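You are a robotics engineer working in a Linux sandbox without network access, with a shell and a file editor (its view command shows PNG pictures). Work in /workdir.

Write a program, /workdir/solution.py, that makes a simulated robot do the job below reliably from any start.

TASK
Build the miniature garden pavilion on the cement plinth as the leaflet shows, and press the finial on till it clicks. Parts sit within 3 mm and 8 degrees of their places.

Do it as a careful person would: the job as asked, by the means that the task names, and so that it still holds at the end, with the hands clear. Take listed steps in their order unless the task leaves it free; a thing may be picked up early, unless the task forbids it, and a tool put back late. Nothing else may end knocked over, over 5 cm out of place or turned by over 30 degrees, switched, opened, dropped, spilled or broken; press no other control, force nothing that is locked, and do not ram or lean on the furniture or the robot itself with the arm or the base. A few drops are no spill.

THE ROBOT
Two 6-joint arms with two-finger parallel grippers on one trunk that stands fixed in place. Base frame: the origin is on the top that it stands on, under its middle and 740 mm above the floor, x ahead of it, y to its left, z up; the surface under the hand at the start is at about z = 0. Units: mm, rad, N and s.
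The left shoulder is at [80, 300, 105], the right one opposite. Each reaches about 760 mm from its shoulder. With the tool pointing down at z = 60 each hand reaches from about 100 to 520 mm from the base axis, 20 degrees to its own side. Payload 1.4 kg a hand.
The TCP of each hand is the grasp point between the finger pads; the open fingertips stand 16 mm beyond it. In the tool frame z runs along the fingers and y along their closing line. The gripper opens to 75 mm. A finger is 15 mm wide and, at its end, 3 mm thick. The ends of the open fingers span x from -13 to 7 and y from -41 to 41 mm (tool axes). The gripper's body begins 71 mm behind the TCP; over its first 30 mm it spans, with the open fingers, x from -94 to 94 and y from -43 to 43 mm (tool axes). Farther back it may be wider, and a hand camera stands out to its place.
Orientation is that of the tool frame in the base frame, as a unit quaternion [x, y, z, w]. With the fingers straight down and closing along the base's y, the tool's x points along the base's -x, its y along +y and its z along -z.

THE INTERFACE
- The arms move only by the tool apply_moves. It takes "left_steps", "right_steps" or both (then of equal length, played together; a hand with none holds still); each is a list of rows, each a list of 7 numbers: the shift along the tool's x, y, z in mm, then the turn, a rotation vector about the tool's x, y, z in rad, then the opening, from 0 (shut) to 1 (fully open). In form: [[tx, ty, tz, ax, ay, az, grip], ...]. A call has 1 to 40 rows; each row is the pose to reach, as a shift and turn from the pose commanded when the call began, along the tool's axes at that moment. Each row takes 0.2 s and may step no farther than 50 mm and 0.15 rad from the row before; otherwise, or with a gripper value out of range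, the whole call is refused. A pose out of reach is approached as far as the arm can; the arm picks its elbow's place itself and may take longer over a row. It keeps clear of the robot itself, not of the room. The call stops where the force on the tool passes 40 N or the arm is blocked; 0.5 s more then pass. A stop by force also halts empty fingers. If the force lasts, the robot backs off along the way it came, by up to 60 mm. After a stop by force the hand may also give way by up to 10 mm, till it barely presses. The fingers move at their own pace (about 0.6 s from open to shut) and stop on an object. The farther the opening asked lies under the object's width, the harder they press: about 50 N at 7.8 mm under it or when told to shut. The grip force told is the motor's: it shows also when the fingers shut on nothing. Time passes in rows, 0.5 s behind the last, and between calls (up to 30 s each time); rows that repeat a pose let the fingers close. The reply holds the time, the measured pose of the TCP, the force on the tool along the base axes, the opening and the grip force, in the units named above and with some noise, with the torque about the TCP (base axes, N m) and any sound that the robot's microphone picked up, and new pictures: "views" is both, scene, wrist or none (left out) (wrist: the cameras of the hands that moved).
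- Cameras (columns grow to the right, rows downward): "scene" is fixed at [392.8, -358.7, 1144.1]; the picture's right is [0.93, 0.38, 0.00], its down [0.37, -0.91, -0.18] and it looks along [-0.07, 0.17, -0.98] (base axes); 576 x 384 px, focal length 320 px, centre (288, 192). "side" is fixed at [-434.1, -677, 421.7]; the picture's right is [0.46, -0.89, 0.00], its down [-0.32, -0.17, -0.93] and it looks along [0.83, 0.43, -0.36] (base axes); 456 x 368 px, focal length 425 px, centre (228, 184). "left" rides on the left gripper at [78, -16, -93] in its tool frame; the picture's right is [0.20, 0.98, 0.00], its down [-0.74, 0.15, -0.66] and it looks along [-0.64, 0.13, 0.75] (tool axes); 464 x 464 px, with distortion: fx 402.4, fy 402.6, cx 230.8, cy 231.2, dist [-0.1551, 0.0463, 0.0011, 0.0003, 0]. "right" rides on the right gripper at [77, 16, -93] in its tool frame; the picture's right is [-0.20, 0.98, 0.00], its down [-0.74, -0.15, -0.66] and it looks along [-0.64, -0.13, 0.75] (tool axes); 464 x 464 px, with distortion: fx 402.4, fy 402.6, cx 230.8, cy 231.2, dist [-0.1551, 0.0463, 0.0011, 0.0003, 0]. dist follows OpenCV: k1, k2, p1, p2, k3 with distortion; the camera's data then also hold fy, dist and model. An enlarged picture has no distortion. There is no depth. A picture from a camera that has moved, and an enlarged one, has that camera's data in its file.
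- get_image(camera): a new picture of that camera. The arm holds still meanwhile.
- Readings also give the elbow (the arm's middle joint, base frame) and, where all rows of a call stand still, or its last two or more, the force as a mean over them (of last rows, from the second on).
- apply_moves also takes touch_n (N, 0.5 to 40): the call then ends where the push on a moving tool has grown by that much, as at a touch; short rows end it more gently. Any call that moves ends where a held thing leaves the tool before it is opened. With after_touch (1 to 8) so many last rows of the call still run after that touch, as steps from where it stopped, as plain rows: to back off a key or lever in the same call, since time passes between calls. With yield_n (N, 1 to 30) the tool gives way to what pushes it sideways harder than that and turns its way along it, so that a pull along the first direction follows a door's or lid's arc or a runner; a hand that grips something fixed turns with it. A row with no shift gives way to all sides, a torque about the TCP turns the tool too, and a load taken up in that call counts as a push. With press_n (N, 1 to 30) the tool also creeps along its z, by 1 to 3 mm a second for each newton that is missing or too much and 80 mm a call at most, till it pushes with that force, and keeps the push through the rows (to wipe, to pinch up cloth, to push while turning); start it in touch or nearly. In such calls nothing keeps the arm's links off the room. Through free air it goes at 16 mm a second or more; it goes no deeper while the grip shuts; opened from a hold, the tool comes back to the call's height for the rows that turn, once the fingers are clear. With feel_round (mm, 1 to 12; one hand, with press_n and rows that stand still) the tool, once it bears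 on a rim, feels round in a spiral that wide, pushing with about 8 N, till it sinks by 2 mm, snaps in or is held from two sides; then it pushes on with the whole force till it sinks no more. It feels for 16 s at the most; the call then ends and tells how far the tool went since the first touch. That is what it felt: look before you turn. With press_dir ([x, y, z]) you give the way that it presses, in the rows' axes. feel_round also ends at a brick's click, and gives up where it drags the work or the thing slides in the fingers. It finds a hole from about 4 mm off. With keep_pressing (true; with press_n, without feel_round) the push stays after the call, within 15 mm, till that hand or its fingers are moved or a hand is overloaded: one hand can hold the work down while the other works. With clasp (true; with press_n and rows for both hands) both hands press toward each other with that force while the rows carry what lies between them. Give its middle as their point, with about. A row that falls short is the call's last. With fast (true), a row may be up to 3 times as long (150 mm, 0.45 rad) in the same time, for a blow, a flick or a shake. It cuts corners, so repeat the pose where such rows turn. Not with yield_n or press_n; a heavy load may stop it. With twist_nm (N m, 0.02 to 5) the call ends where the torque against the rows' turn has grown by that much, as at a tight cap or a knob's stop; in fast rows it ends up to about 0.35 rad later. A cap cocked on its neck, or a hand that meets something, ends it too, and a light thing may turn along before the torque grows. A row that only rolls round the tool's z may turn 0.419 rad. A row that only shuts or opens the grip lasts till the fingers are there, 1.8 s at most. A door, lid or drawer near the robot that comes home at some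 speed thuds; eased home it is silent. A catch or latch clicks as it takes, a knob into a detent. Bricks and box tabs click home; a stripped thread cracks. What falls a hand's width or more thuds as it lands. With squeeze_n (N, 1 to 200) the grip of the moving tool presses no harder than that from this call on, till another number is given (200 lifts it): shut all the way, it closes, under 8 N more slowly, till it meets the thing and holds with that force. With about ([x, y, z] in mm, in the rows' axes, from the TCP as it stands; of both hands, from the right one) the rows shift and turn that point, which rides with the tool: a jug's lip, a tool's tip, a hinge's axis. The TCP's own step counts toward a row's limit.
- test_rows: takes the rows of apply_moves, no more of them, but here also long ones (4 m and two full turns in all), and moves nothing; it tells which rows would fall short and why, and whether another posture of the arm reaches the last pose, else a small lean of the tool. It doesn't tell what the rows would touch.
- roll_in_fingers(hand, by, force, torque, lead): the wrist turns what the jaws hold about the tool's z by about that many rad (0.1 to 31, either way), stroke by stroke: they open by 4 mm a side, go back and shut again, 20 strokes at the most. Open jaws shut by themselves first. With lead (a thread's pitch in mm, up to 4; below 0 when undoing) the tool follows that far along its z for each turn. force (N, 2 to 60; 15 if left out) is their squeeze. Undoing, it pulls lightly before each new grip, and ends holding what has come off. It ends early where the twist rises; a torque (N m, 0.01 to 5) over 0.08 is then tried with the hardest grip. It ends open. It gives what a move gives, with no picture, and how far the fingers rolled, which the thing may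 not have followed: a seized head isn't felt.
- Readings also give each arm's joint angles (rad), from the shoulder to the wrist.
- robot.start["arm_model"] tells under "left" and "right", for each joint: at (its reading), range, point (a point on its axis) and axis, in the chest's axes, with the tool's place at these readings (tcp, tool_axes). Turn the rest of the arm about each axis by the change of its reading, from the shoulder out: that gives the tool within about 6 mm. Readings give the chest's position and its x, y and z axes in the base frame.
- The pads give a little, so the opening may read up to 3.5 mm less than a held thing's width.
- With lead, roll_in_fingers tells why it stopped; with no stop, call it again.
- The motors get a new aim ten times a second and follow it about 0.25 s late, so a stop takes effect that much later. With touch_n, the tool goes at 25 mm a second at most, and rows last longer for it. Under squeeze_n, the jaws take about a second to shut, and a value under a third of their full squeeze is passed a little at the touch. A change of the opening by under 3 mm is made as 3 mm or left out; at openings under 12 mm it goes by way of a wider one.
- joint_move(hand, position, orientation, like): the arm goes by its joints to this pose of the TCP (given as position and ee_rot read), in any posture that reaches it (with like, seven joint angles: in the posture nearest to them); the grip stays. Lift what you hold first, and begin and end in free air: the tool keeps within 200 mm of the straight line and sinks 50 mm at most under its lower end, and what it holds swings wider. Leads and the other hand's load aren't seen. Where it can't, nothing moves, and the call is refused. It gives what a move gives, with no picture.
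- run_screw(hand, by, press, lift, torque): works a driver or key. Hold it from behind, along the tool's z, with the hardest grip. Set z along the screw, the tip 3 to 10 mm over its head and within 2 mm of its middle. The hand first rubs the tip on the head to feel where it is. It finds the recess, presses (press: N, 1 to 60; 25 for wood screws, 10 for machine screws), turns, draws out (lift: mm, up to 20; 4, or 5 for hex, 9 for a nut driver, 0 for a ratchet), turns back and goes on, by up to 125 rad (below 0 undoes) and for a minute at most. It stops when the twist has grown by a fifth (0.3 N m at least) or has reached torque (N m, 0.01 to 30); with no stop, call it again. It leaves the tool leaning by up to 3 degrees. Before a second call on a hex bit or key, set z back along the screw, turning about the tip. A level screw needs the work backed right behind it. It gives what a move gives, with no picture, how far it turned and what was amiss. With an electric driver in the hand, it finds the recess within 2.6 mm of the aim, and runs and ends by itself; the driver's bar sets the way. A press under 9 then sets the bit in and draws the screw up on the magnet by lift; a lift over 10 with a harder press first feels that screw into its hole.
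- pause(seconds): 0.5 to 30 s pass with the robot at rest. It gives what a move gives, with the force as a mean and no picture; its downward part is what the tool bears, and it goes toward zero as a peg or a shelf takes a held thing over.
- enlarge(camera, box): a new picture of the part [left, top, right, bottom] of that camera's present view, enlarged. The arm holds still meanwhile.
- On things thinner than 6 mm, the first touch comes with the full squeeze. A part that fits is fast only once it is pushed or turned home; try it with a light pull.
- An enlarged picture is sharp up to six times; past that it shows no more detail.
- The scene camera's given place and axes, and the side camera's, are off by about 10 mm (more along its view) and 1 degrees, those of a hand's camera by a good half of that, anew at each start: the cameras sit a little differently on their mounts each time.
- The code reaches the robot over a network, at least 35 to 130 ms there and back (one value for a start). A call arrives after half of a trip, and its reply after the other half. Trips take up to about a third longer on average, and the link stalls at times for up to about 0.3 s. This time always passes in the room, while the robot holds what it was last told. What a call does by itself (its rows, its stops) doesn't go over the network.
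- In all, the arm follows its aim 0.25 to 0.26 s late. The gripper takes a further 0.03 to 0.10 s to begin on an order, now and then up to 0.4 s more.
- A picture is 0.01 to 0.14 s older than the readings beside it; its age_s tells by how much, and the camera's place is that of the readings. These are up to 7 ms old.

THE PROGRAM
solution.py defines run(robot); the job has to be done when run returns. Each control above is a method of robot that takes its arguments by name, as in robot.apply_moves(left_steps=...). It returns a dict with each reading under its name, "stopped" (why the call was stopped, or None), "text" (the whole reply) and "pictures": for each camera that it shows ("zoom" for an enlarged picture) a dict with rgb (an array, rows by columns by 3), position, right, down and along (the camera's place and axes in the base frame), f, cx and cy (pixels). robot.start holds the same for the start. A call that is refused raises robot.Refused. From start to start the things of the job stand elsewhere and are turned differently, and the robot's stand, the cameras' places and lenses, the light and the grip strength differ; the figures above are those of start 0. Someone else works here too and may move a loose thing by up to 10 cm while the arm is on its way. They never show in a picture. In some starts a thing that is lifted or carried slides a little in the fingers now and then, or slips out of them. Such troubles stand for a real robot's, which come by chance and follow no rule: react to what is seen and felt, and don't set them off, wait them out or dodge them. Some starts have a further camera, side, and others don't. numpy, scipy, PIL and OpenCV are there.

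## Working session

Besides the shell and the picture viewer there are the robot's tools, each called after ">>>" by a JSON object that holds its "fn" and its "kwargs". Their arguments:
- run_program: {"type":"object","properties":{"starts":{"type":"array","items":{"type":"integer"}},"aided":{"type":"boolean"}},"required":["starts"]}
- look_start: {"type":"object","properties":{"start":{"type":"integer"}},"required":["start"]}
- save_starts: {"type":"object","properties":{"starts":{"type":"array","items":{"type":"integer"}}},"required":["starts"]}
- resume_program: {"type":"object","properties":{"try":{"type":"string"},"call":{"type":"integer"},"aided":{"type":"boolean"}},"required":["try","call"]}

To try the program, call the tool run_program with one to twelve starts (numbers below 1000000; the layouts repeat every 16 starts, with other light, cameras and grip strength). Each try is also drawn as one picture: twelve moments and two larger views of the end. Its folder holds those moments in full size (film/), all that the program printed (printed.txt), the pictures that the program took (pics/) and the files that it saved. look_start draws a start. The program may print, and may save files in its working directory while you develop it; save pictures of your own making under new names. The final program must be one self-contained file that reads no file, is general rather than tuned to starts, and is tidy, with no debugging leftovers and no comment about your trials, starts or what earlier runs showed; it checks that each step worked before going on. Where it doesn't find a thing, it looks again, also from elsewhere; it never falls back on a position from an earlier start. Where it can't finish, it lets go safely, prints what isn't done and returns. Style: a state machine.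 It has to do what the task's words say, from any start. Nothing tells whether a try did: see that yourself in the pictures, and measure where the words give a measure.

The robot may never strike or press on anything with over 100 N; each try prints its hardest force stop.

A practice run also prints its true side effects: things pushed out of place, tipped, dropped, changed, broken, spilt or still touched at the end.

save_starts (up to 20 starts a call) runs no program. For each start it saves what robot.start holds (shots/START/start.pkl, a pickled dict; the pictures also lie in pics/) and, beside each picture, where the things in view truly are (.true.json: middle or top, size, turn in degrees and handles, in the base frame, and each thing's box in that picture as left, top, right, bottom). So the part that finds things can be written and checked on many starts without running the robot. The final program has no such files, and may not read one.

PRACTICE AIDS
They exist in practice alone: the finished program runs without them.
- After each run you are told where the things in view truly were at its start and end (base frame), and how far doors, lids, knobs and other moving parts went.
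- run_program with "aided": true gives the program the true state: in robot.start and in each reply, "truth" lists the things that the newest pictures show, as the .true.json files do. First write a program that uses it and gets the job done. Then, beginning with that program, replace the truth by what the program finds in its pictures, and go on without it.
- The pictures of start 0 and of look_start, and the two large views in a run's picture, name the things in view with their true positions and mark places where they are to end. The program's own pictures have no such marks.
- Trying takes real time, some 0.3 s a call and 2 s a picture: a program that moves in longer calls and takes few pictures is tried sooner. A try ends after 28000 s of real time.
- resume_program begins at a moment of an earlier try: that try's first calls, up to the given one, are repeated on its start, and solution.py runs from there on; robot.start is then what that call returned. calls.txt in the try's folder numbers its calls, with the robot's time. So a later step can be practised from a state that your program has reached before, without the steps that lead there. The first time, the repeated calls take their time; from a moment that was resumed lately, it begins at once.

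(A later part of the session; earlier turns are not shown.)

```bash
cd /workdir && ls && wc -l src/* && cat resume.txt && cat tools/build.sh && cat src/65_search.py
```

```text
__pycache__
dev
old
pics
resume.txt
runs
shots
solution.py
src
start0
tools
view
   107 src/10_geometry.py
   133 src/20_shape.py
   166 src/25_parts.py
   103 src/30_belief.py
   273 src/35_vision.py
   136 src/40_chain.py
   230 src/45_arm.py
   171 src/50_room.py
   360 src/60_world.py
    92 src/65_search.py
   150 src/70_plan.py
    96 src/75_pull.py
   611 src/80_job.py
  2628 total
/workdir/runs/055_start172/ck0431_recover.pkl /workdir/runs/055_start174/ck0203_recover.pkl /workdir/runs/055_start170/ck0705_recover.pkl
#!/bin/bash
cd /workdir; cat src/[0-9]*.py "$@" > solution.py; python3 -m py_compile solution.py


# ----------------------------------------------------------------------------
# A fallen part may lie or lean in any way, which only several views together can tell.
# ----------------------------------------------------------------------------

class Search:
    """shots: each view, with the room's pose in its camera and what may hide the part there; spots: where the part may be."""
    SPAN, DRAWS = 33, 400

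    def __init__(self, world, part):
        self.world, self.part, self.shots, self.spots = world, part, [], []
        self.random = np.random.default_rng(0)

    def add(self, arm, view):
        back = inverse(view.camera.T)
        covers = [(thing.shape, back @ thing.T, -0.12) for thing in self.world.things if thing.known and thing is not self.part]
        self.shots.append((view, back, covers + [(gripper_shape(round(arm.gap)), back @ arm.tool.T, 0.8)]))
        self.spots += list(self.world.spots(self.part.kind, view)[:3])

    def sights(self, T, covariance, covered=True):
        return [Sight(view, self.part.shape, back @ T, covariance, before=covers * covered) for view, back, covers in self.shots]

    def is_taken(self, points):
        """Whether the part's middle can't be at these points, for what it lies on or for another part like it."""
        twins = [carry(other.T, other.shape.skin) for other in self.world.parts if other.kind is self.part.kind and other.known and other is not self.part]
        return (points[:, 2] < self.world.ground(points) + 1) | (distance_matrix(points, np.vstack([-99 * Z, *twins])).min(1) < 8)

    def guesses(self, spot):
        """Poses around a spot that suit all views: many turns are tried everywhere, and the best are bettered step by step."""
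        kind, random, steps = self.part.kind, self.random, np.arange(-self.SPAN, self.SPAN + 1, 3)
        grid = np.stack(np.meshgrid(steps, steps, steps), -1).reshape(len(steps), -1, 3) + spot
        pixels, taken = [view.project(carry(back, grid)) for view, back, _ in self.shots], np.array([self.is_taken(row) for row in grid])

        def placed(R, degrees, middle):
            R = turn(random.normal(size=3) * degrees * DEG) @ R
            sights = self.sights(pose(R, middle - R @ kind.shape.middle), np.eye(6), False)
            scores = sum(sight.slides(each) for sight, each in zip(sights, pixels)) - 9 * taken
            return scores.max(), R, grid.reshape(-1, 3)[scores.argmax()]

        turns = [spin(Z, random.uniform(0, 2 * np.pi)) @ rest[:3, :3] for rest in random.choice(kind.rests, self.DRAWS)]
        found = [placed(R, random.choice([0, 10, 35]), spot) for R in turns] + [placed(self.part.T[:3, :3], k / 2, spot) for k in range(30)]
        for best in sorted(found, key=itemgetter(0), reverse=True)[:12]:
            for degrees in np.linspace(10, 2, 25):
                best = max(best, placed(best[1], degrees, best[2]), key=itemgetter(0))
            yield pose(best[1], best[2] - best[1] @ kind.shape.middle)

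    def fit(self, T):
        """Fits a pose to all views together; returns the evidence for it, its merit, and the pose."""
        for width, shift, degrees in (4, 2, 5), (3, 1.5, 3), (2.2, 1, 2), (1.5, 1, 1), (1.2, 0.7, 0.5):
            sights, information, pull = self.sights(T, spread(shift, degrees)), np.linalg.inv(spread(4, 10)), np.zeros(6)
            for sight in sights:
                sight.refine((width,))
                information, pull = information + sight.information, pull + sight.pull + sight.information @ gap(sight.expected, sight.T)
            T = nudge(T, np.linalg.solve(information, pull))
        evidence, count = sum(sight.evidence for sight in sights), sum(len(sight.points) for sight in sights)
        coloured = np.median([sight.shares(self.part.kind.colour)[1] for sight in sights])
        if coloured < 0.3 or self.is_taken(carry(T, self.part.shape.middle[None]))[0]:
            return 0, 0, T
        return evidence, evidence / max(count, 60) + 0.15, T

    def polish(self, best):
        """Tries a fitted pose rolled, slid along its axis and turned end for end."""
        shape = self.part.shape
        for axis in np.tile([0 * X, X, 0 * X, Y, 0 * X, Z], (8, 1)):
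            roll, slide = self.random.normal(size=2) * [0.3, shape.radius / 10]
            change = pose(turn(np.pi * axis) @ spin(Z, roll), shape.middle + Z * slide) @ pose(p=-shape.middle)
            best = max(best, self.fit(best[2] @ change), key=itemgetter(0))
        return best

    def succeeds(self):
        """Seeks the part where it is believed to be, where its colour shows, and all around; takes it to be where it is found."""
        here, tried, merit = self.part.middle, [], 0
        spots = sorted((spot for spot in self.spots if length(spot - here) < 230), key=lambda spot: length(spot - here))
        around = here + at_height(np.vstack([circle(55, n=6), circle(105, n=11)]), 0)
        for spot in [here, *spots, *around] * (len(self.shots) > 1):
            if merit < 0.66 and all(length((spot - other)[:2]) > self.SPAN * 0.7 for other in tried):
                tried.append(spot)
                best = max(map(self.fit, self.guesses(spot)), key=itemgetter(0))
                best = self.polish(best) if best[1] > 0.4 else best
                if best[1] > merit:
                    _, merit, T = best
        if merit > 0.53:
            self.adopt(T)
        return merit > 0.53

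    def adopt(self, T):
        world, part = self.world, self.part
        world.lay(part, T, 2, 3)
        off_flat = carry(T, part.shape.corners) - carry(nearest_equal(part.kind, part.T, T), part.shape.corners)
        if world.raised(part, T) or off_flat[:, 2].max() > 5:
            world.prop(part, T, 1.5)
```

```bash
cd /workdir && cat src/80_job.py
```

```text
# ----------------------------------------------------------------------------
# The job, as a state machine: each state is a method that returns the next one.
# ----------------------------------------------------------------------------

class Lost(Trouble):
    """A thing is not where it was believed to be."""


class Aim:
    """Where a part's foot is to be set, against the middle of its seat as the pictures show it. Each miss tells
    how the foot drifts on its way down, and makes it less likely that the seat truly lies where the foot has landed."""
    CATCH = 1.0

    def __init__(self, doubt):
        random = np.random.default_rng(0)
        self.seats = random.multivariate_normal(np.zeros(2), doubt, 900) * random.uniform(0.7, 1.6, (900, 1))
        self.odds, self.drifts, self.offset = np.ones(900), [], np.zeros(2)

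    def missed(self, landing):
        self.drifts.append(np.clip(landing - self.offset, -1.5, 1.5))
        self.odds[np.linalg.norm(self.seats - self.offset - self.drifts[-1], axis=1) < self.CATCH] *= 0.15
        best = self.seats[((distance_matrix(self.seats, self.seats) < self.CATCH) @ self.odds).argmax()]
        self.offset = best - np.sum(self.drifts, 0) / (len(self.drifts) + 1)


class Job:
    MOST_TRIES, MOST_PULLS, MOST_MISSES = 20, 9, 4
    HOVER, PLUNGE = 3.0, 5.0
    DIP = np.eye(6)[SHOULDER]

    def __init__(self, robot):
        self.robot, self.world = robot, World(robot)
        self.place = self.errand = self.aim = self.watcher = self.stray = self.origin = self.stand = None
        self.calibrated, self.restarts, self.shunned, self.tries, self.plinth_set = [], [], [], 0, False

    def run(self):
        state = self.fold_arms
        while state:
            try:
                state = state()
            except (Trouble, self.robot.Refused) as trouble:
                print(f"{state.__name__}: {trouble}")
                self.tries += 1
                state = self.recover if self.tries < self.MOST_TRIES + 6 else self.report

    # -- moves and looks that the states share --------------------------------

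    def find_way(self, arm, goal, escape=4):
        """Takes an arm, with what it holds, through free air to a posture; returns whether there was a way."""
        path = route(arm, self.world.room(arm, now=True), goal, escape) if np.isfinite(goal).all() else None
        if path is not None:
            arm.move(path)
            arm.anchor()
        return path is not None

    def go(self, arm, goal, escape=4):
        if not self.find_way(arm, goal, escape):
            raise Trouble(f"there is no free way for the {arm.side} arm")

    def tour(self, arm, point, nearest, farthest, count):
        """Takes a hand's camera to one place after another from which it sees a point, and yields at each."""
        for q in viewpoints(arm, self.world.room(arm, now=True), point, nearest, farthest, count):
            if self.find_way(arm, q):
                yield q

    def send_home(self, arm):
        """Folds an arm away; if the other one is in its way, that one goes first."""
        if np.abs(arm.q - arm.HOME).max() > 4 * DEG and not self.find_way(arm, arm.HOME):
            self.find_way(self.world.other(arm), arm.HOME)
            self.go(arm, arm.HOME, 25)

    def make_way_for(self, arm):
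        self.watcher = None
        self.send_home(self.world.other(arm))

    def fold_away(self):
        """Sends both arms home, the one that only watched first."""
        for arm in sorted(self.world.arms, key=lambda arm: arm is not self.watcher):
            self.send_home(arm)
        self.watcher = None

    def rise(self, arm, straight):
        path = rising(arm, arm.tool.T, straight)
        path = path[((path > arm.chain.limits[:, 0] + DEG) & (path < arm.chain.limits[:, 1] - DEG)).all(1)]
        arm.move(path if len(path) else [arm.q - self.DIP * 8 * DEG], 9, 0)

    def look(self, arm, *things, **ball):
        """Takes a picture and checks these things in it, after what they stand in. Returns what it says of the last."""
        world = self.world
        self.view = arm.picture(**ball)
        supports = [support for support in (world.rack, world.plinth) if any(thing.parent is support for thing in things)]
        self.seen = {thing: world.observe(thing, self.view) for thing in dict.fromkeys(supports + list(things))}
        for thing in things:
            if thing.place and thing.kind is not POST and thing.missed >= 4:
                world.let_fall(thing, None)
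                raise Lost(f"the {thing.kind.name} has left its place")
        return self.seen[things[-1]]

    def open_places(self):
        filled = [part.place for part in self.world.parts]
        return next((left for step in LEAFLET_STEPS if (left := [place for place in step if place not in filled])), [])

    # -- finding things ---------------------------------------------------------

    def fold_arms(self):
        for arm in self.world.arms:
            arm.move([arm.q - np.eye(6)[SHOULDER] * 50 * DEG, arm.HOME])
            arm.jump(arm.HOME)
        self.world.overview = View(self.robot.get_image(camera="scene")["pictures"]["scene"], self.world.scene)
        return self.survey

    def survey(self):
        """Looks over the table with the scene camera, with the arms out of its way in one posture after another."""
        world, self.errand = self.world, None
        grid = level_grid(*(world.top() + [[100, 30], [-50, -30]]), 25, 20).reshape(-1, 3)
        unseen = np.ones(len(grid))
        self.fold_away()
        for _ in range(4):
            hidden = np.zeros(len(grid), bool)
            for arm in world.arms:
                hidden |= self.stand_aside(arm, grid, unseen)
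            unseen *= np.where(hidden, 1, 0.05)
            world.overview = world.scene_view()
            world.review(world.overview)
            if world.find_missing(world.overview):
                return self.choose
        return self.sweep

    def stand_aside(self, arm, grid, weights):
        """Moves an arm to where it hides least of the weighted grid from the scene camera; returns what it hides."""
        postures = arm.HOME + np.random.default_rng(0).uniform([-90, -15, -50, -20, 0, 0], [90, 50, 25, 110, 0, 0], (400, 6)) * DEG
        balls = arm.balls(postures)
        fit = (balls[:, 7:, 2] > 250).all(1) & (balls[:, 15:, 2] > 370).all(1) & (balls[..., 1] * -arm.camera_side > 130).all(1)
        fit &= np.isfinite(arm.chain.strain(postures)) & (self.world.room(arm, now=True).cost(arm, postures, FULL_GAP, arm.load()) == 0)
        options = [(Balls(each, 60).hides(grid, self.world.scene.T[:3, 3]), q) for each, q in zip(balls[fit], postures[fit])]
        hidden, q = min(options, key=lambda option: option[0] @ weights, default=(weights < 0, arm.HOME))
        self.go(arm, q)
        return hidden

    def sweep(self):
        """Looks over the table with the hands' cameras for what the scene camera did not show."""
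        world = self.world
        for point in level_grid(*(world.top() + [[200, 130], [0, 0]]), 210, 0).reshape(-1, 3):
            arm = min(world.arms, key=lambda arm: length(point - arm.chain.base))
            self.make_way_for(arm)
            for _ in self.tour(arm, point, 380, 450, 1):
                if world.find_missing(arm.picture()):
                    return self.choose
        print("Not found:", ", ".join(thing.kind.name for thing in world.things if not thing.known))
        self.tries += 3
        return self.choose

    def calibrate(self):
        """Learns how the errand's arm stands off its readings, by looking at large things from several sides.
        If they don't stand as surveyed, one may have been moved: then this is begun anew after another survey."""
        arm, world = self.errand.arm, self.world
        self.make_way_for(arm)
        marks = sorted((thing for thing in world.things[1:5] if thing.known), key=lambda thing: length(thing.middle - arm.chain.base))
        memory, world.strain = world.belief.memory(), 0
        for mark, count, opening in (marks[0], 4, FULL_GAP), (marks[1], 3, 40):
            arm.grip(opening)
            for _ in self.tour(arm, mark.middle, 250, 350, count):
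                view = arm.picture()
                world.observe_fingers(arm, view)
                verdicts = [world.observe(thing, view) for thing in dict.fromkeys([mark] + marks)]
                if (False in verdicts or world.strain > 25) and self.restarts.count(arm) < 2:
                    self.restarts.append(arm)
                    world.belief.recall(memory)
                    arm.note(arm.reply)
                    return self.survey
        if np.sqrt(np.trace(arm.tool.covariance(marks[0])[:3, :3])) > 4:
            raise Lost(f"the {arm.side} camera does not find the {marks[0].kind.name}")
        self.calibrated.append(arm)
        return self.choose

    # -- setting the plinth ---------------------------------------------------------

    def judge_plinth(self):
        """Plans the next pull, as long as the plinth stands where a panel could not be put in, or has been drawn too far."""
        world, here = self.world, self.world.plinth.T @ PLINTH_MIDDLE
        if self.origin is None and panel_costs(world, [here])[0] > 14:
            self.origin, self.stand = here, better_stand(world)
        if self.origin is not None and self.tries < self.MOST_PULLS:
            if length((here - self.origin)[:2, 3]) > MOST_SHIFT + 3 or panel_costs(world, [here])[0] > 10.5:
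                self.errand = plan_pull(world, self.origin, self.stand)
        if self.errand is None:
            self.plinth_set, self.tries = True, 0
            return self.choose
        return self.hook if self.errand.arm in self.calibrated else self.calibrate

    def hook(self):
        """Brings the shut fingers over a socket of the plinth."""
        arm, plinth, pick = self.errand.arm, self.errand.part, self.errand.pick
        self.make_way_for(arm)
        arm.grip(0)
        self.go(arm, rising(arm, plinth.T @ pick, 4)[-1])
        if self.look(arm, plinth) is False:
            raise Lost("the plinth is not where it was")
        arm.move(rising(arm, plinth.T @ pick, 4)[::-1], 8, 3)
        self.line_up()
        return self.pull

    def pull(self):
        """Dips the fingertips into the socket and draws the plinth along."""
        arm, plinth, way = self.errand.arm, self.errand.part, self.errand.way
        arm.move(arm.solve(shifted(plinth.T @ self.errand.pick, -Z * np.array([[4], [7], [10]]))), 3, 3)
        start, far = arm.tool.T, length(way) + PULL_PLAY
        for along in np.minimum(np.arange(6, far + 24, 6), far):
            stopped = arm.strive(arm.solve(shifted(start, unit(way) * along - 3 * Z)))
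            if stopped or (arm.tool.T - start)[:3, 3] @ unit(way) > length(way) - 2:
                break
        arm.relax()
        middle = dragged(plinth.T @ PLINTH_MIDDLE, self.errand.socket, way)[-1]
        self.world.lay(plinth, middle @ inverse(PLINTH_MIDDLE), 3 + length(way) / 5, 2 + length(way) / 10)
        self.rise(arm, 12)
        if not any([self.look(arm, plinth) for _ in self.tour(arm, plinth.middle, 280, 360, 2)]):
            raise Lost("the plinth is not where it was drawn to")
        return self.choose

    # -- taking a part ----------------------------------------------------------------

    def choose(self):
        """Plans the next errand."""
        world, places = self.world, self.open_places()
        self.errand, self.tries = None, self.tries + 1
        if not places or world.clicked and places[0].kind is not FINIAL or self.tries > self.MOST_TRIES:
            return self.put_away
        for arm in world.arms:
            if arm.held and arm.held.kind not in [place.kind for place in places]:
                self.errand = plan_set_down(world, arm.held)
                return self.set_down if self.errand else self.put_away
        parts = [part for part in world.parts if part.kind in [place.kind for place in places] and part.known and not part.place]
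        if not (parts and world.plinth.known and world.loaded):
            return self.survey
        if places[0].kind is POST and not self.plinth_set:
            return self.judge_plinth
        if self.place not in places:
            self.place, self.shunned = hardest_first(world, places), []
        parts = [part for part in parts if part.kind is self.place.kind]
        parts = [part for part in parts if world.held(part)] or [part for part in parts if part.parent is world.plinth] or parts
        self.stray = next((part for part in parts if part.vague), None)
        if self.stray or not parts:
            return self.trace if parts else self.survey
        if self.place.kind is FINIAL and world.sits(parts[0], self.place):
            self.errand = plan_press(world, self.place, parts[0], self.shunned)
        else:
            self.errand = plan(world, self.place, parts, self.shunned)
        if self.errand is None and not world.snug:
            world.snug = True
            return self.choose
        if self.errand is None:
            for part in parts:
                part.known = not part.astray
            raise Trouble(f"neither hand can bring the {self.place.kind.name} to its place")
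        if self.errand.arm.held:
            return self.bring if self.errand.place else self.set_down
        return self.pick if self.errand.arm in self.calibrated else self.calibrate

    def pick(self):
        """Brings the open hand over the part and makes sure that it is still there."""
        errand, world = self.errand, self.world
        arm, part = errand.arm, errand.part
        self.make_way_for(arm)
        arm.grip(min(errand.grasp.width + world.pick_play, FULL_GAP))
        planned = part.T
        self.go(arm, rising(arm, planned @ errand.pick, world.lift(part))[-1])
        seen = self.look(arm, part)
        if not seen and self.tries < 4 and world.observe(world.plinth, self.view) is False:
            raise Lost("the plinth is not where it was")
        if part.parent is None and (not seen or part.kind in (STEP, FINIAL)):
            rest = min(part.kind.rests, key=lambda rest: abs(lean_of(rest) - lean_of(planned)))
            seen = world.find(part, self.view, [rest], either_way=True)
        if not seen:
            if self.seen.get(part.parent) is not False:
                world.lose(part)
                part.vague = bool(self.seen.get(part.parent))
            raise Lost(f"the {part.kind.name} is not where it was")
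        found = nearest_equal(part.kind, part.T, planned)
        errand.pick = inverse(part.T) @ found @ errand.pick
        moved = gap(planned @ errand.grasp.T, found @ errand.grasp.T)
        return self.choose if length(moved[:3]) > 12 or length(moved[3:]) > 12 * DEG else self.reach

    def pad_offset(self):
        """How far the pads stand from where they are to pinch the part."""
        errand = self.errand
        return gap(errand.part.T @ errand.pick @ pose(p=PAD), errand.arm.tool.T @ pose(p=PAD))
< truncated lines 289-318 >
...rand.grasp
        arm.relax()
        arm.grip(0)
        if not grasp.width - 3.5 < arm.gap < grasp.width + 2:
            raise Trouble(f"the fingers shut to {arm.gap:.1f} mm on the {part.kind.name}")
        if part.parent is not None:
            part.parent.loosen(on_top(part.parent.T, 1.5, 1, 0.01))
        local = inverse(nudge(grasp.T @ pose(p=PAD), self.pad_offset() * [1, 0, 1, 0, 1, 0]) @ pose(p=-PAD))
        part.reset(arm.tool, local, about_pads(local, spread((1.0, 0.25, 0.8), (0.5, 0.8, 0.5))))
        arm.held, part.fallen, part.astray, part.vague = part, False, False, False
        if grasp in BULB_GRASPS:
            return self.press
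        self.rise(arm, self.world.lift(part))
        self.check_hold()
        return self.bring if self.errand.place else self.set_down

    def check_hold(self, *others):
        """Makes sure that the hand still holds its part, and sees how it sits in the fingers and against the others."""
        arm, part = self.errand.arm, self.errand.part
        if arm.gap < self.errand.grasp.width / 2:
            raise Lost(f"the {part.kind.name} is no longer in the fingers")
        self.look(arm, *others, part)

    def let_go(self, straight):
        arm = self.errand.arm
        arm.relax()
        arm.held.hang_on(None)
        arm.held = None
        arm.grip(min(self.errand.grasp.width + PUT_PLAY, FULL_GAP))
        self.rise(arm, straight)

    def set_down(self):
        """Sets the part on the table top, to be taken anew."""
        arm, part, target = self.errand.arm, self.errand.part, self.errand.put
        self.go(arm, rising(arm, target @ inverse(part.local), CLEAR)[-1])
        self.check_hold()
        path = rising(arm, target @ inverse(part.local), CLEAR)
        arm.move(np.vstack([path[::-1], arm.solve(shifted(target, -2.5 * Z) @ inverse(part.local))]), 6, 4)
        self.let_go(CLEAR)
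        self.world.lay(part, part.T, 3, 6)
        self.look(arm, part)
        return self.choose

    # -- putting a part in ----------------------------------------------------------

    def over_rim(self, height):
        """The part's pose at this height over where it first meets its seat."""
        errand = self.errand
        seat = nearest_equal(errand.part.kind, self.world.seat(errand.place), errand.put)
        return shifted(seat, Z * (errand.place.depth + height))

    def height(self):
        return self.errand.part.T[2, 3] - self.over_rim(0)[2, 3]

    def lever(self):
        """How far the part sinks for each radian of the shoulder."""
        return length((self.errand.part.T[:3, 3] - self.errand.arm.chain.base)[:2]) - 20

    def seat_things(self):
        """The plinth, the parts that make the errand's seat, and its part."""
        world, errand = self.world, self.errand
        return [world.plinth, *(part for part in world.parts if part.place and part.kind is errand.place.on), errand.part]

    def watch(self):
        """Looks at the part and its seat with the other hand's camera; returns what it says of the part."""
        place = self.errand.place
        rim = carry(self.world.seat(place), Z * place.depth / 2)
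        return self.watcher and self.look(self.watcher, *self.seat_things(), point=rim, radius=place.kind.shape.radius + 55)

    def look_at_seat(self):
        self.watch()
        self.check_hold(*self.seat_things()[:-1])

    def bring(self):
        """Carries the part to just over its seat."""
        arm, part = self.errand.arm, self.errand.part
        self.make_way_for(arm)
        self.go(arm, rising(arm, self.over_rim(5) @ inverse(part.local), 5)[-1])
        self.look_at_seat()
        if self.seen[self.world.plinth] is False and not any(self.seen[thing] for thing in self.seen if thing is not part):
            raise Lost("the plinth is not where it was")
        arm.move(rising(arm, self.over_rim(5) @ inverse(part.local), 5)[:-4:-1], 10)
        self.look_at_seat()
        return self.post_watcher

    def post_watcher(self):
        """Brings the other hand's camera to where it sees the part and its seat from the side."""
        world, arm = self.world, self.errand.arm
        idle = world.other(arm)
        for posture in islice(world.side_views(arm, self.seat_things()), 3):
            self.watcher = idle
            if idle.opening < FULL_GAP:
                idle.grip(FULL_GAP)
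            self.go(idle, posture)
            if self.look(idle, world.plinth, point=world.plinth.middle, radius=210) and self.watch():
                break
        self.check_hold(*self.seat_things()[:-1])
        ray = unit((self.errand.part.middle - arm.camera.T[:3, 3])[:2])
        self.aim = Aim(0.4 * np.eye(2) + (0.4 if self.watcher else 3) * np.outer(ray, ray))
        return self.pass_tier if self.errand.part.kind is STEP else self.hover

    def pass_tier(self):
        """Takes the step block down in front of the plinth's tier, which rises right beside its recess."""
        arm, part = self.errand.arm, self.errand.part
        column = np.array([self.over_rim(height) for height in (max(self.height(), 9), 9)])
        arm.move(arm.solve(shifted(column, -7 * self.world.plinth.T[:3, 1]) @ inverse(part.local)), 6)
        return self.hover

    def foot_miss(self, T):
        """How far to the side of its seat the part's foot is at its worst corner, if the part has the pose T."""
        corners = self.errand.part.shape.corners
        foot = corners[corners[:, 2] < 3]
        return np.linalg.norm((carry(T, foot) - carry(self.over_rim(0), foot))[:, :2], axis=1).max()

    def is_guided(self):
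        """Whether the part is below the rim of its seat and in line with it."""
        part, sunk = self.errand.part, -self.height()
        return sunk > 2.5 and self.foot_miss(part.T) < 4 + sunk / 20 and lean_of(inverse(self.over_rim(0)) @ part.T) < 5 * DEG

    def hover(self):
        """Lines the part up so that a dip of the shoulder alone lands it in its seat."""
        arm, part, aside, held_up = self.errand.arm, self.errand.part, np.r_[self.aim.offset, 0], 0
        for attempt in range(10):
            goal = arm.solve(shifted(self.over_rim(0), aside) @ inverse(part.local)) - self.DIP * self.HOVER / self.lever()
            arm.run_up(goal)
            held_up = held_up + 1 if arm.tool.T[2, 3] > arm.tool_at(goal)[2, 3] + 3 else 0
            self.look_at_seat()
            if held_up == 3:
                return self.withdraw
            landing = arm.tool_at(arm.q + self.DIP * self.height() / self.lever()) @ part.local
            if self.foot_miss(shifted(landing, -aside)) < 0.7 + 0.12 * attempt and not held_up:
                break
        return self.dip

    def dip(self):
        """Lowers the part by the shoulder, and leans on it lightly if it stays on the rim."""
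        arm, part = self.errand.arm, self.errand.part
        arm.play(np.linspace(arm.aim, arm.aim + self.DIP * (self.height() + self.PLUNGE) / self.lever(), 7)[1:])
        for _ in range(3):
            if 2.5 > self.height() > -3.5:
                arm.play([arm.aim + arm.lean(part.middle, -2.5 * Z)] * 3)
        self.look_at_seat()
        return self.sink if self.is_guided() else self.withdraw

    def withdraw(self):
        """Lifts the part off its seat for another attempt."""
        arm, part = self.errand.arm, self.errand.part
        if self.world.clicked:
            return self.release
        self.aim.missed((part.T - self.over_rim(0))[:2, 3])
        arm.relax()
        column = shifted(part.T, Z * np.linspace(0, max(12 - self.height(), 6), 8)[1:, None])
        arm.move(arm.solve(column @ inverse(part.local)), 4)
        arm.anchor()
        arm.forget_lag()
        if len(self.aim.drifts) == self.MOST_MISSES:
            raise Trouble(f"the {part.kind.name} does not go into its place")
        self.look_at_seat()
        return self.pass_tier if part.kind is STEP else self.hover

    def sink(self):
        """Lowers the part, which its seat now guides; down a long groove, it looks on the way.
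        It makes for the very middle of the place, so that the play of one seat upon another does not add up."""
        world, arm, part, place = self.world, self.errand.arm, self.errand.part, self.errand.place
        depth = place.depth - self.errand.drop
        for goal in [stop for stop in (18, 45) if stop < depth - 8] + [depth + 2, depth + 6]:
            heights = np.linspace(self.height(), -goal, int(abs(self.height() + goal) / 8) + 3)[1:]
            centring = (world.plinth.T @ place.T - world.seat(place))[:3, 3] * [1, 1, 0]
            arm.move(arm.solve(np.array([shifted(self.over_rim(height), centring) for height in heights]) @ inverse(part.local)), 3, 3)
            self.look_at_seat()
            if self.height() < 2 - depth or not self.is_guided():
                break
        if self.height() > -0.6 * depth or not self.is_guided():
            return self.withdraw
        return self.press if part.kind is FINIAL and 0 <= self.errand.grasp.tilt <= 70 else self.release

    def press(self):
        """Presses the finial down ever harder, without letting it stray, till it clicks. As that carries the roofs
        to the far side of their play, it then draws them back to a millimetre short of where they were."""
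        arm, point = self.errand.arm, self.errand.part.middle
        arm.relax()
        start, aim = arm.q, arm.aim
        J = arm.chain.jacobian(start + arm.joints.offsets, point)
        for force in np.arange(2, 50, 2):
            if self.world.clicked or length(arm.reply[arm.side + "_contact_force"]) > 32:
                break
            if arm.play(np.linspace(arm.aim, aim + arm.lean(point, -force * Z), 4)[1:]):
                break
            aim = aim - 0.6 * np.linalg.solve(J, J @ (arm.q - start) * [1, 1, 0, 1, 1, 1])
        arm.relax()
        arm.move([start + np.linalg.solve(J, np.r_[unit((arm.chain.base - point)[:2]), np.zeros(4)])], 0.7, 3)
        return self.release

    def release(self):
        world, part, place = self.world, self.errand.part, self.errand.place
        seat = self.over_rim(-place.depth)
        self.let_go(place.depth + 5 - self.errand.drop)
        part.reset(world.plinth, inverse(world.plinth.T) @ seat, spread((0.7, 0.7, 1), 1.2))
        part.sunk = place.depth
        world.plinth.loosen(on_top(world.plinth.T, 0.7, 0.4, 0.01))
        return self.check

    def check(self):
        """Sees whether the part that was just let go sits in its place."""
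        world, arm, part, place = self.world, self.errand.arm, self.errand.part, self.errand.place
        seen, tour = bool(self.watch()), self.tour(arm, part.middle, 220, 320, 3)
        seen |= bool(self.look(arm, *self.seat_things()))
        while not (seen and world.sits(part, place)) and next(tour, None) is not None:
            seen |= bool(self.look(arm, *self.seat_things()))
        if not (seen or world.clicked):
            print(f"The {part.kind.name} is not to be seen in its place.")
            self.stray = part
            world.let_fall(part, place)
            return self.trace
        if world.clicked or world.sits(part, place) and part.kind is not FINIAL:
            if part.kind is POST:
                part.reset(world.plinth, place.T, spread((0.35, 0.35, 0.2), (0.2, 0.2, 1.5)))
            part.reset(world.plinth, nearest_equal(part.kind, part.local, place.T), part.covariance(world.plinth))
            part.place, part.astray, world.snug, self.tries = place, False, False, 0
            print(f"The {part.kind.name} is in its place.")
        else:
            self.shunned.append((arm, self.errand.grasp))
        return self.choose

    # -- when things go wrong, and the end -------------------------------------------

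    def recover(self):
        """Lifts the hand clear, with its part if it still holds it, so that the work can be planned anew."""
        world, errand, dropped = self.world, self.errand, False
        if errand:
            arm, part = errand.arm, errand.part
            if arm.held and (world.clicked or errand.grasp in BULB_GRASPS):
                return self.release
            arm.relax()
            if arm.held:
                arm.grip(0)
                dropped = arm.gap < errand.grasp.width / 2
            elif errand.grasp and arm.gap < errand.grasp.width + PUT_PLAY:
                arm.grip(min(errand.grasp.width + PUT_PLAY, FULL_GAP))
            if dropped:
                arm.held = None
                world.let_fall(part, errand.place)
            elif errand.grasp:
                self.shunned.append((arm, errand.grasp))
            if arm.held:
                part.loosen(about_pads(part.local, spread((3, 0.3, 3), (1, 4, 1))))
            column = arm.solve(shifted(arm.tool.T, Z * np.arange(0, 130, 5)[:, None]))
            column = column[np.isfinite(column).all(1)]
            self.rise(arm, 5 * (world.room(arm).measure(arm, column, arm.opening, arm.load())[0] == 0).sum() + 1)
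            arm.anchor()
        if self.tries >= self.MOST_TRIES:
            return self.put_away
        self.stray = errand and errand.part
        return self.trace if self.stray and self.stray.vague else self.survey

    def trace(self):
        """Works out how a fallen part lies by looking at it from several sides, first from afar and then from close by."""
        world, part = self.world, self.stray
        arms = sorted(world.arms, key=lambda arm: length(part.middle - arm.chain.base) - 300 * (arm in self.calibrated))
        for nearest, farthest in (280, 380), (190, 270):
            search = Search(world, part)
            for arm in arms:
                if len(search.shots) < 3 and not arm.held:
                    self.make_way_for(arm)
                    arm.grip(FULL_GAP)
                    for _ in self.tour(arm, part.middle, nearest, farthest, 4):
                        self.look(arm, world.plinth, world.rack)
                        search.add(arm, self.view)
            if not search.succeeds():
                break
        part.vague = not part.known
        if self.errand and self.errand.place and world.sits(part, self.errand.place):
            return self.check
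        return self.choose if part.known else self.survey

    def put_away(self):
        """Sets down what a hand still holds, and folds the arms away."""
        world = self.world
        for arm in world.arms:
            if arm.held:
                self.errand = plan_set_down(world, arm.held)
                if self.errand:
                    return self.set_down
        self.fold_away()
        return self.report

    def report(self):
        filled = [part.place for part in self.world.parts]
        missing = [place.kind.name for step in LEAFLET_STEPS for place in step if place not in filled]
        print("Not put in place: " + ", ".join(missing) if missing else "The pavilion is built, and the finial has clicked on.")


def run(robot):
    Job(robot).run()
```

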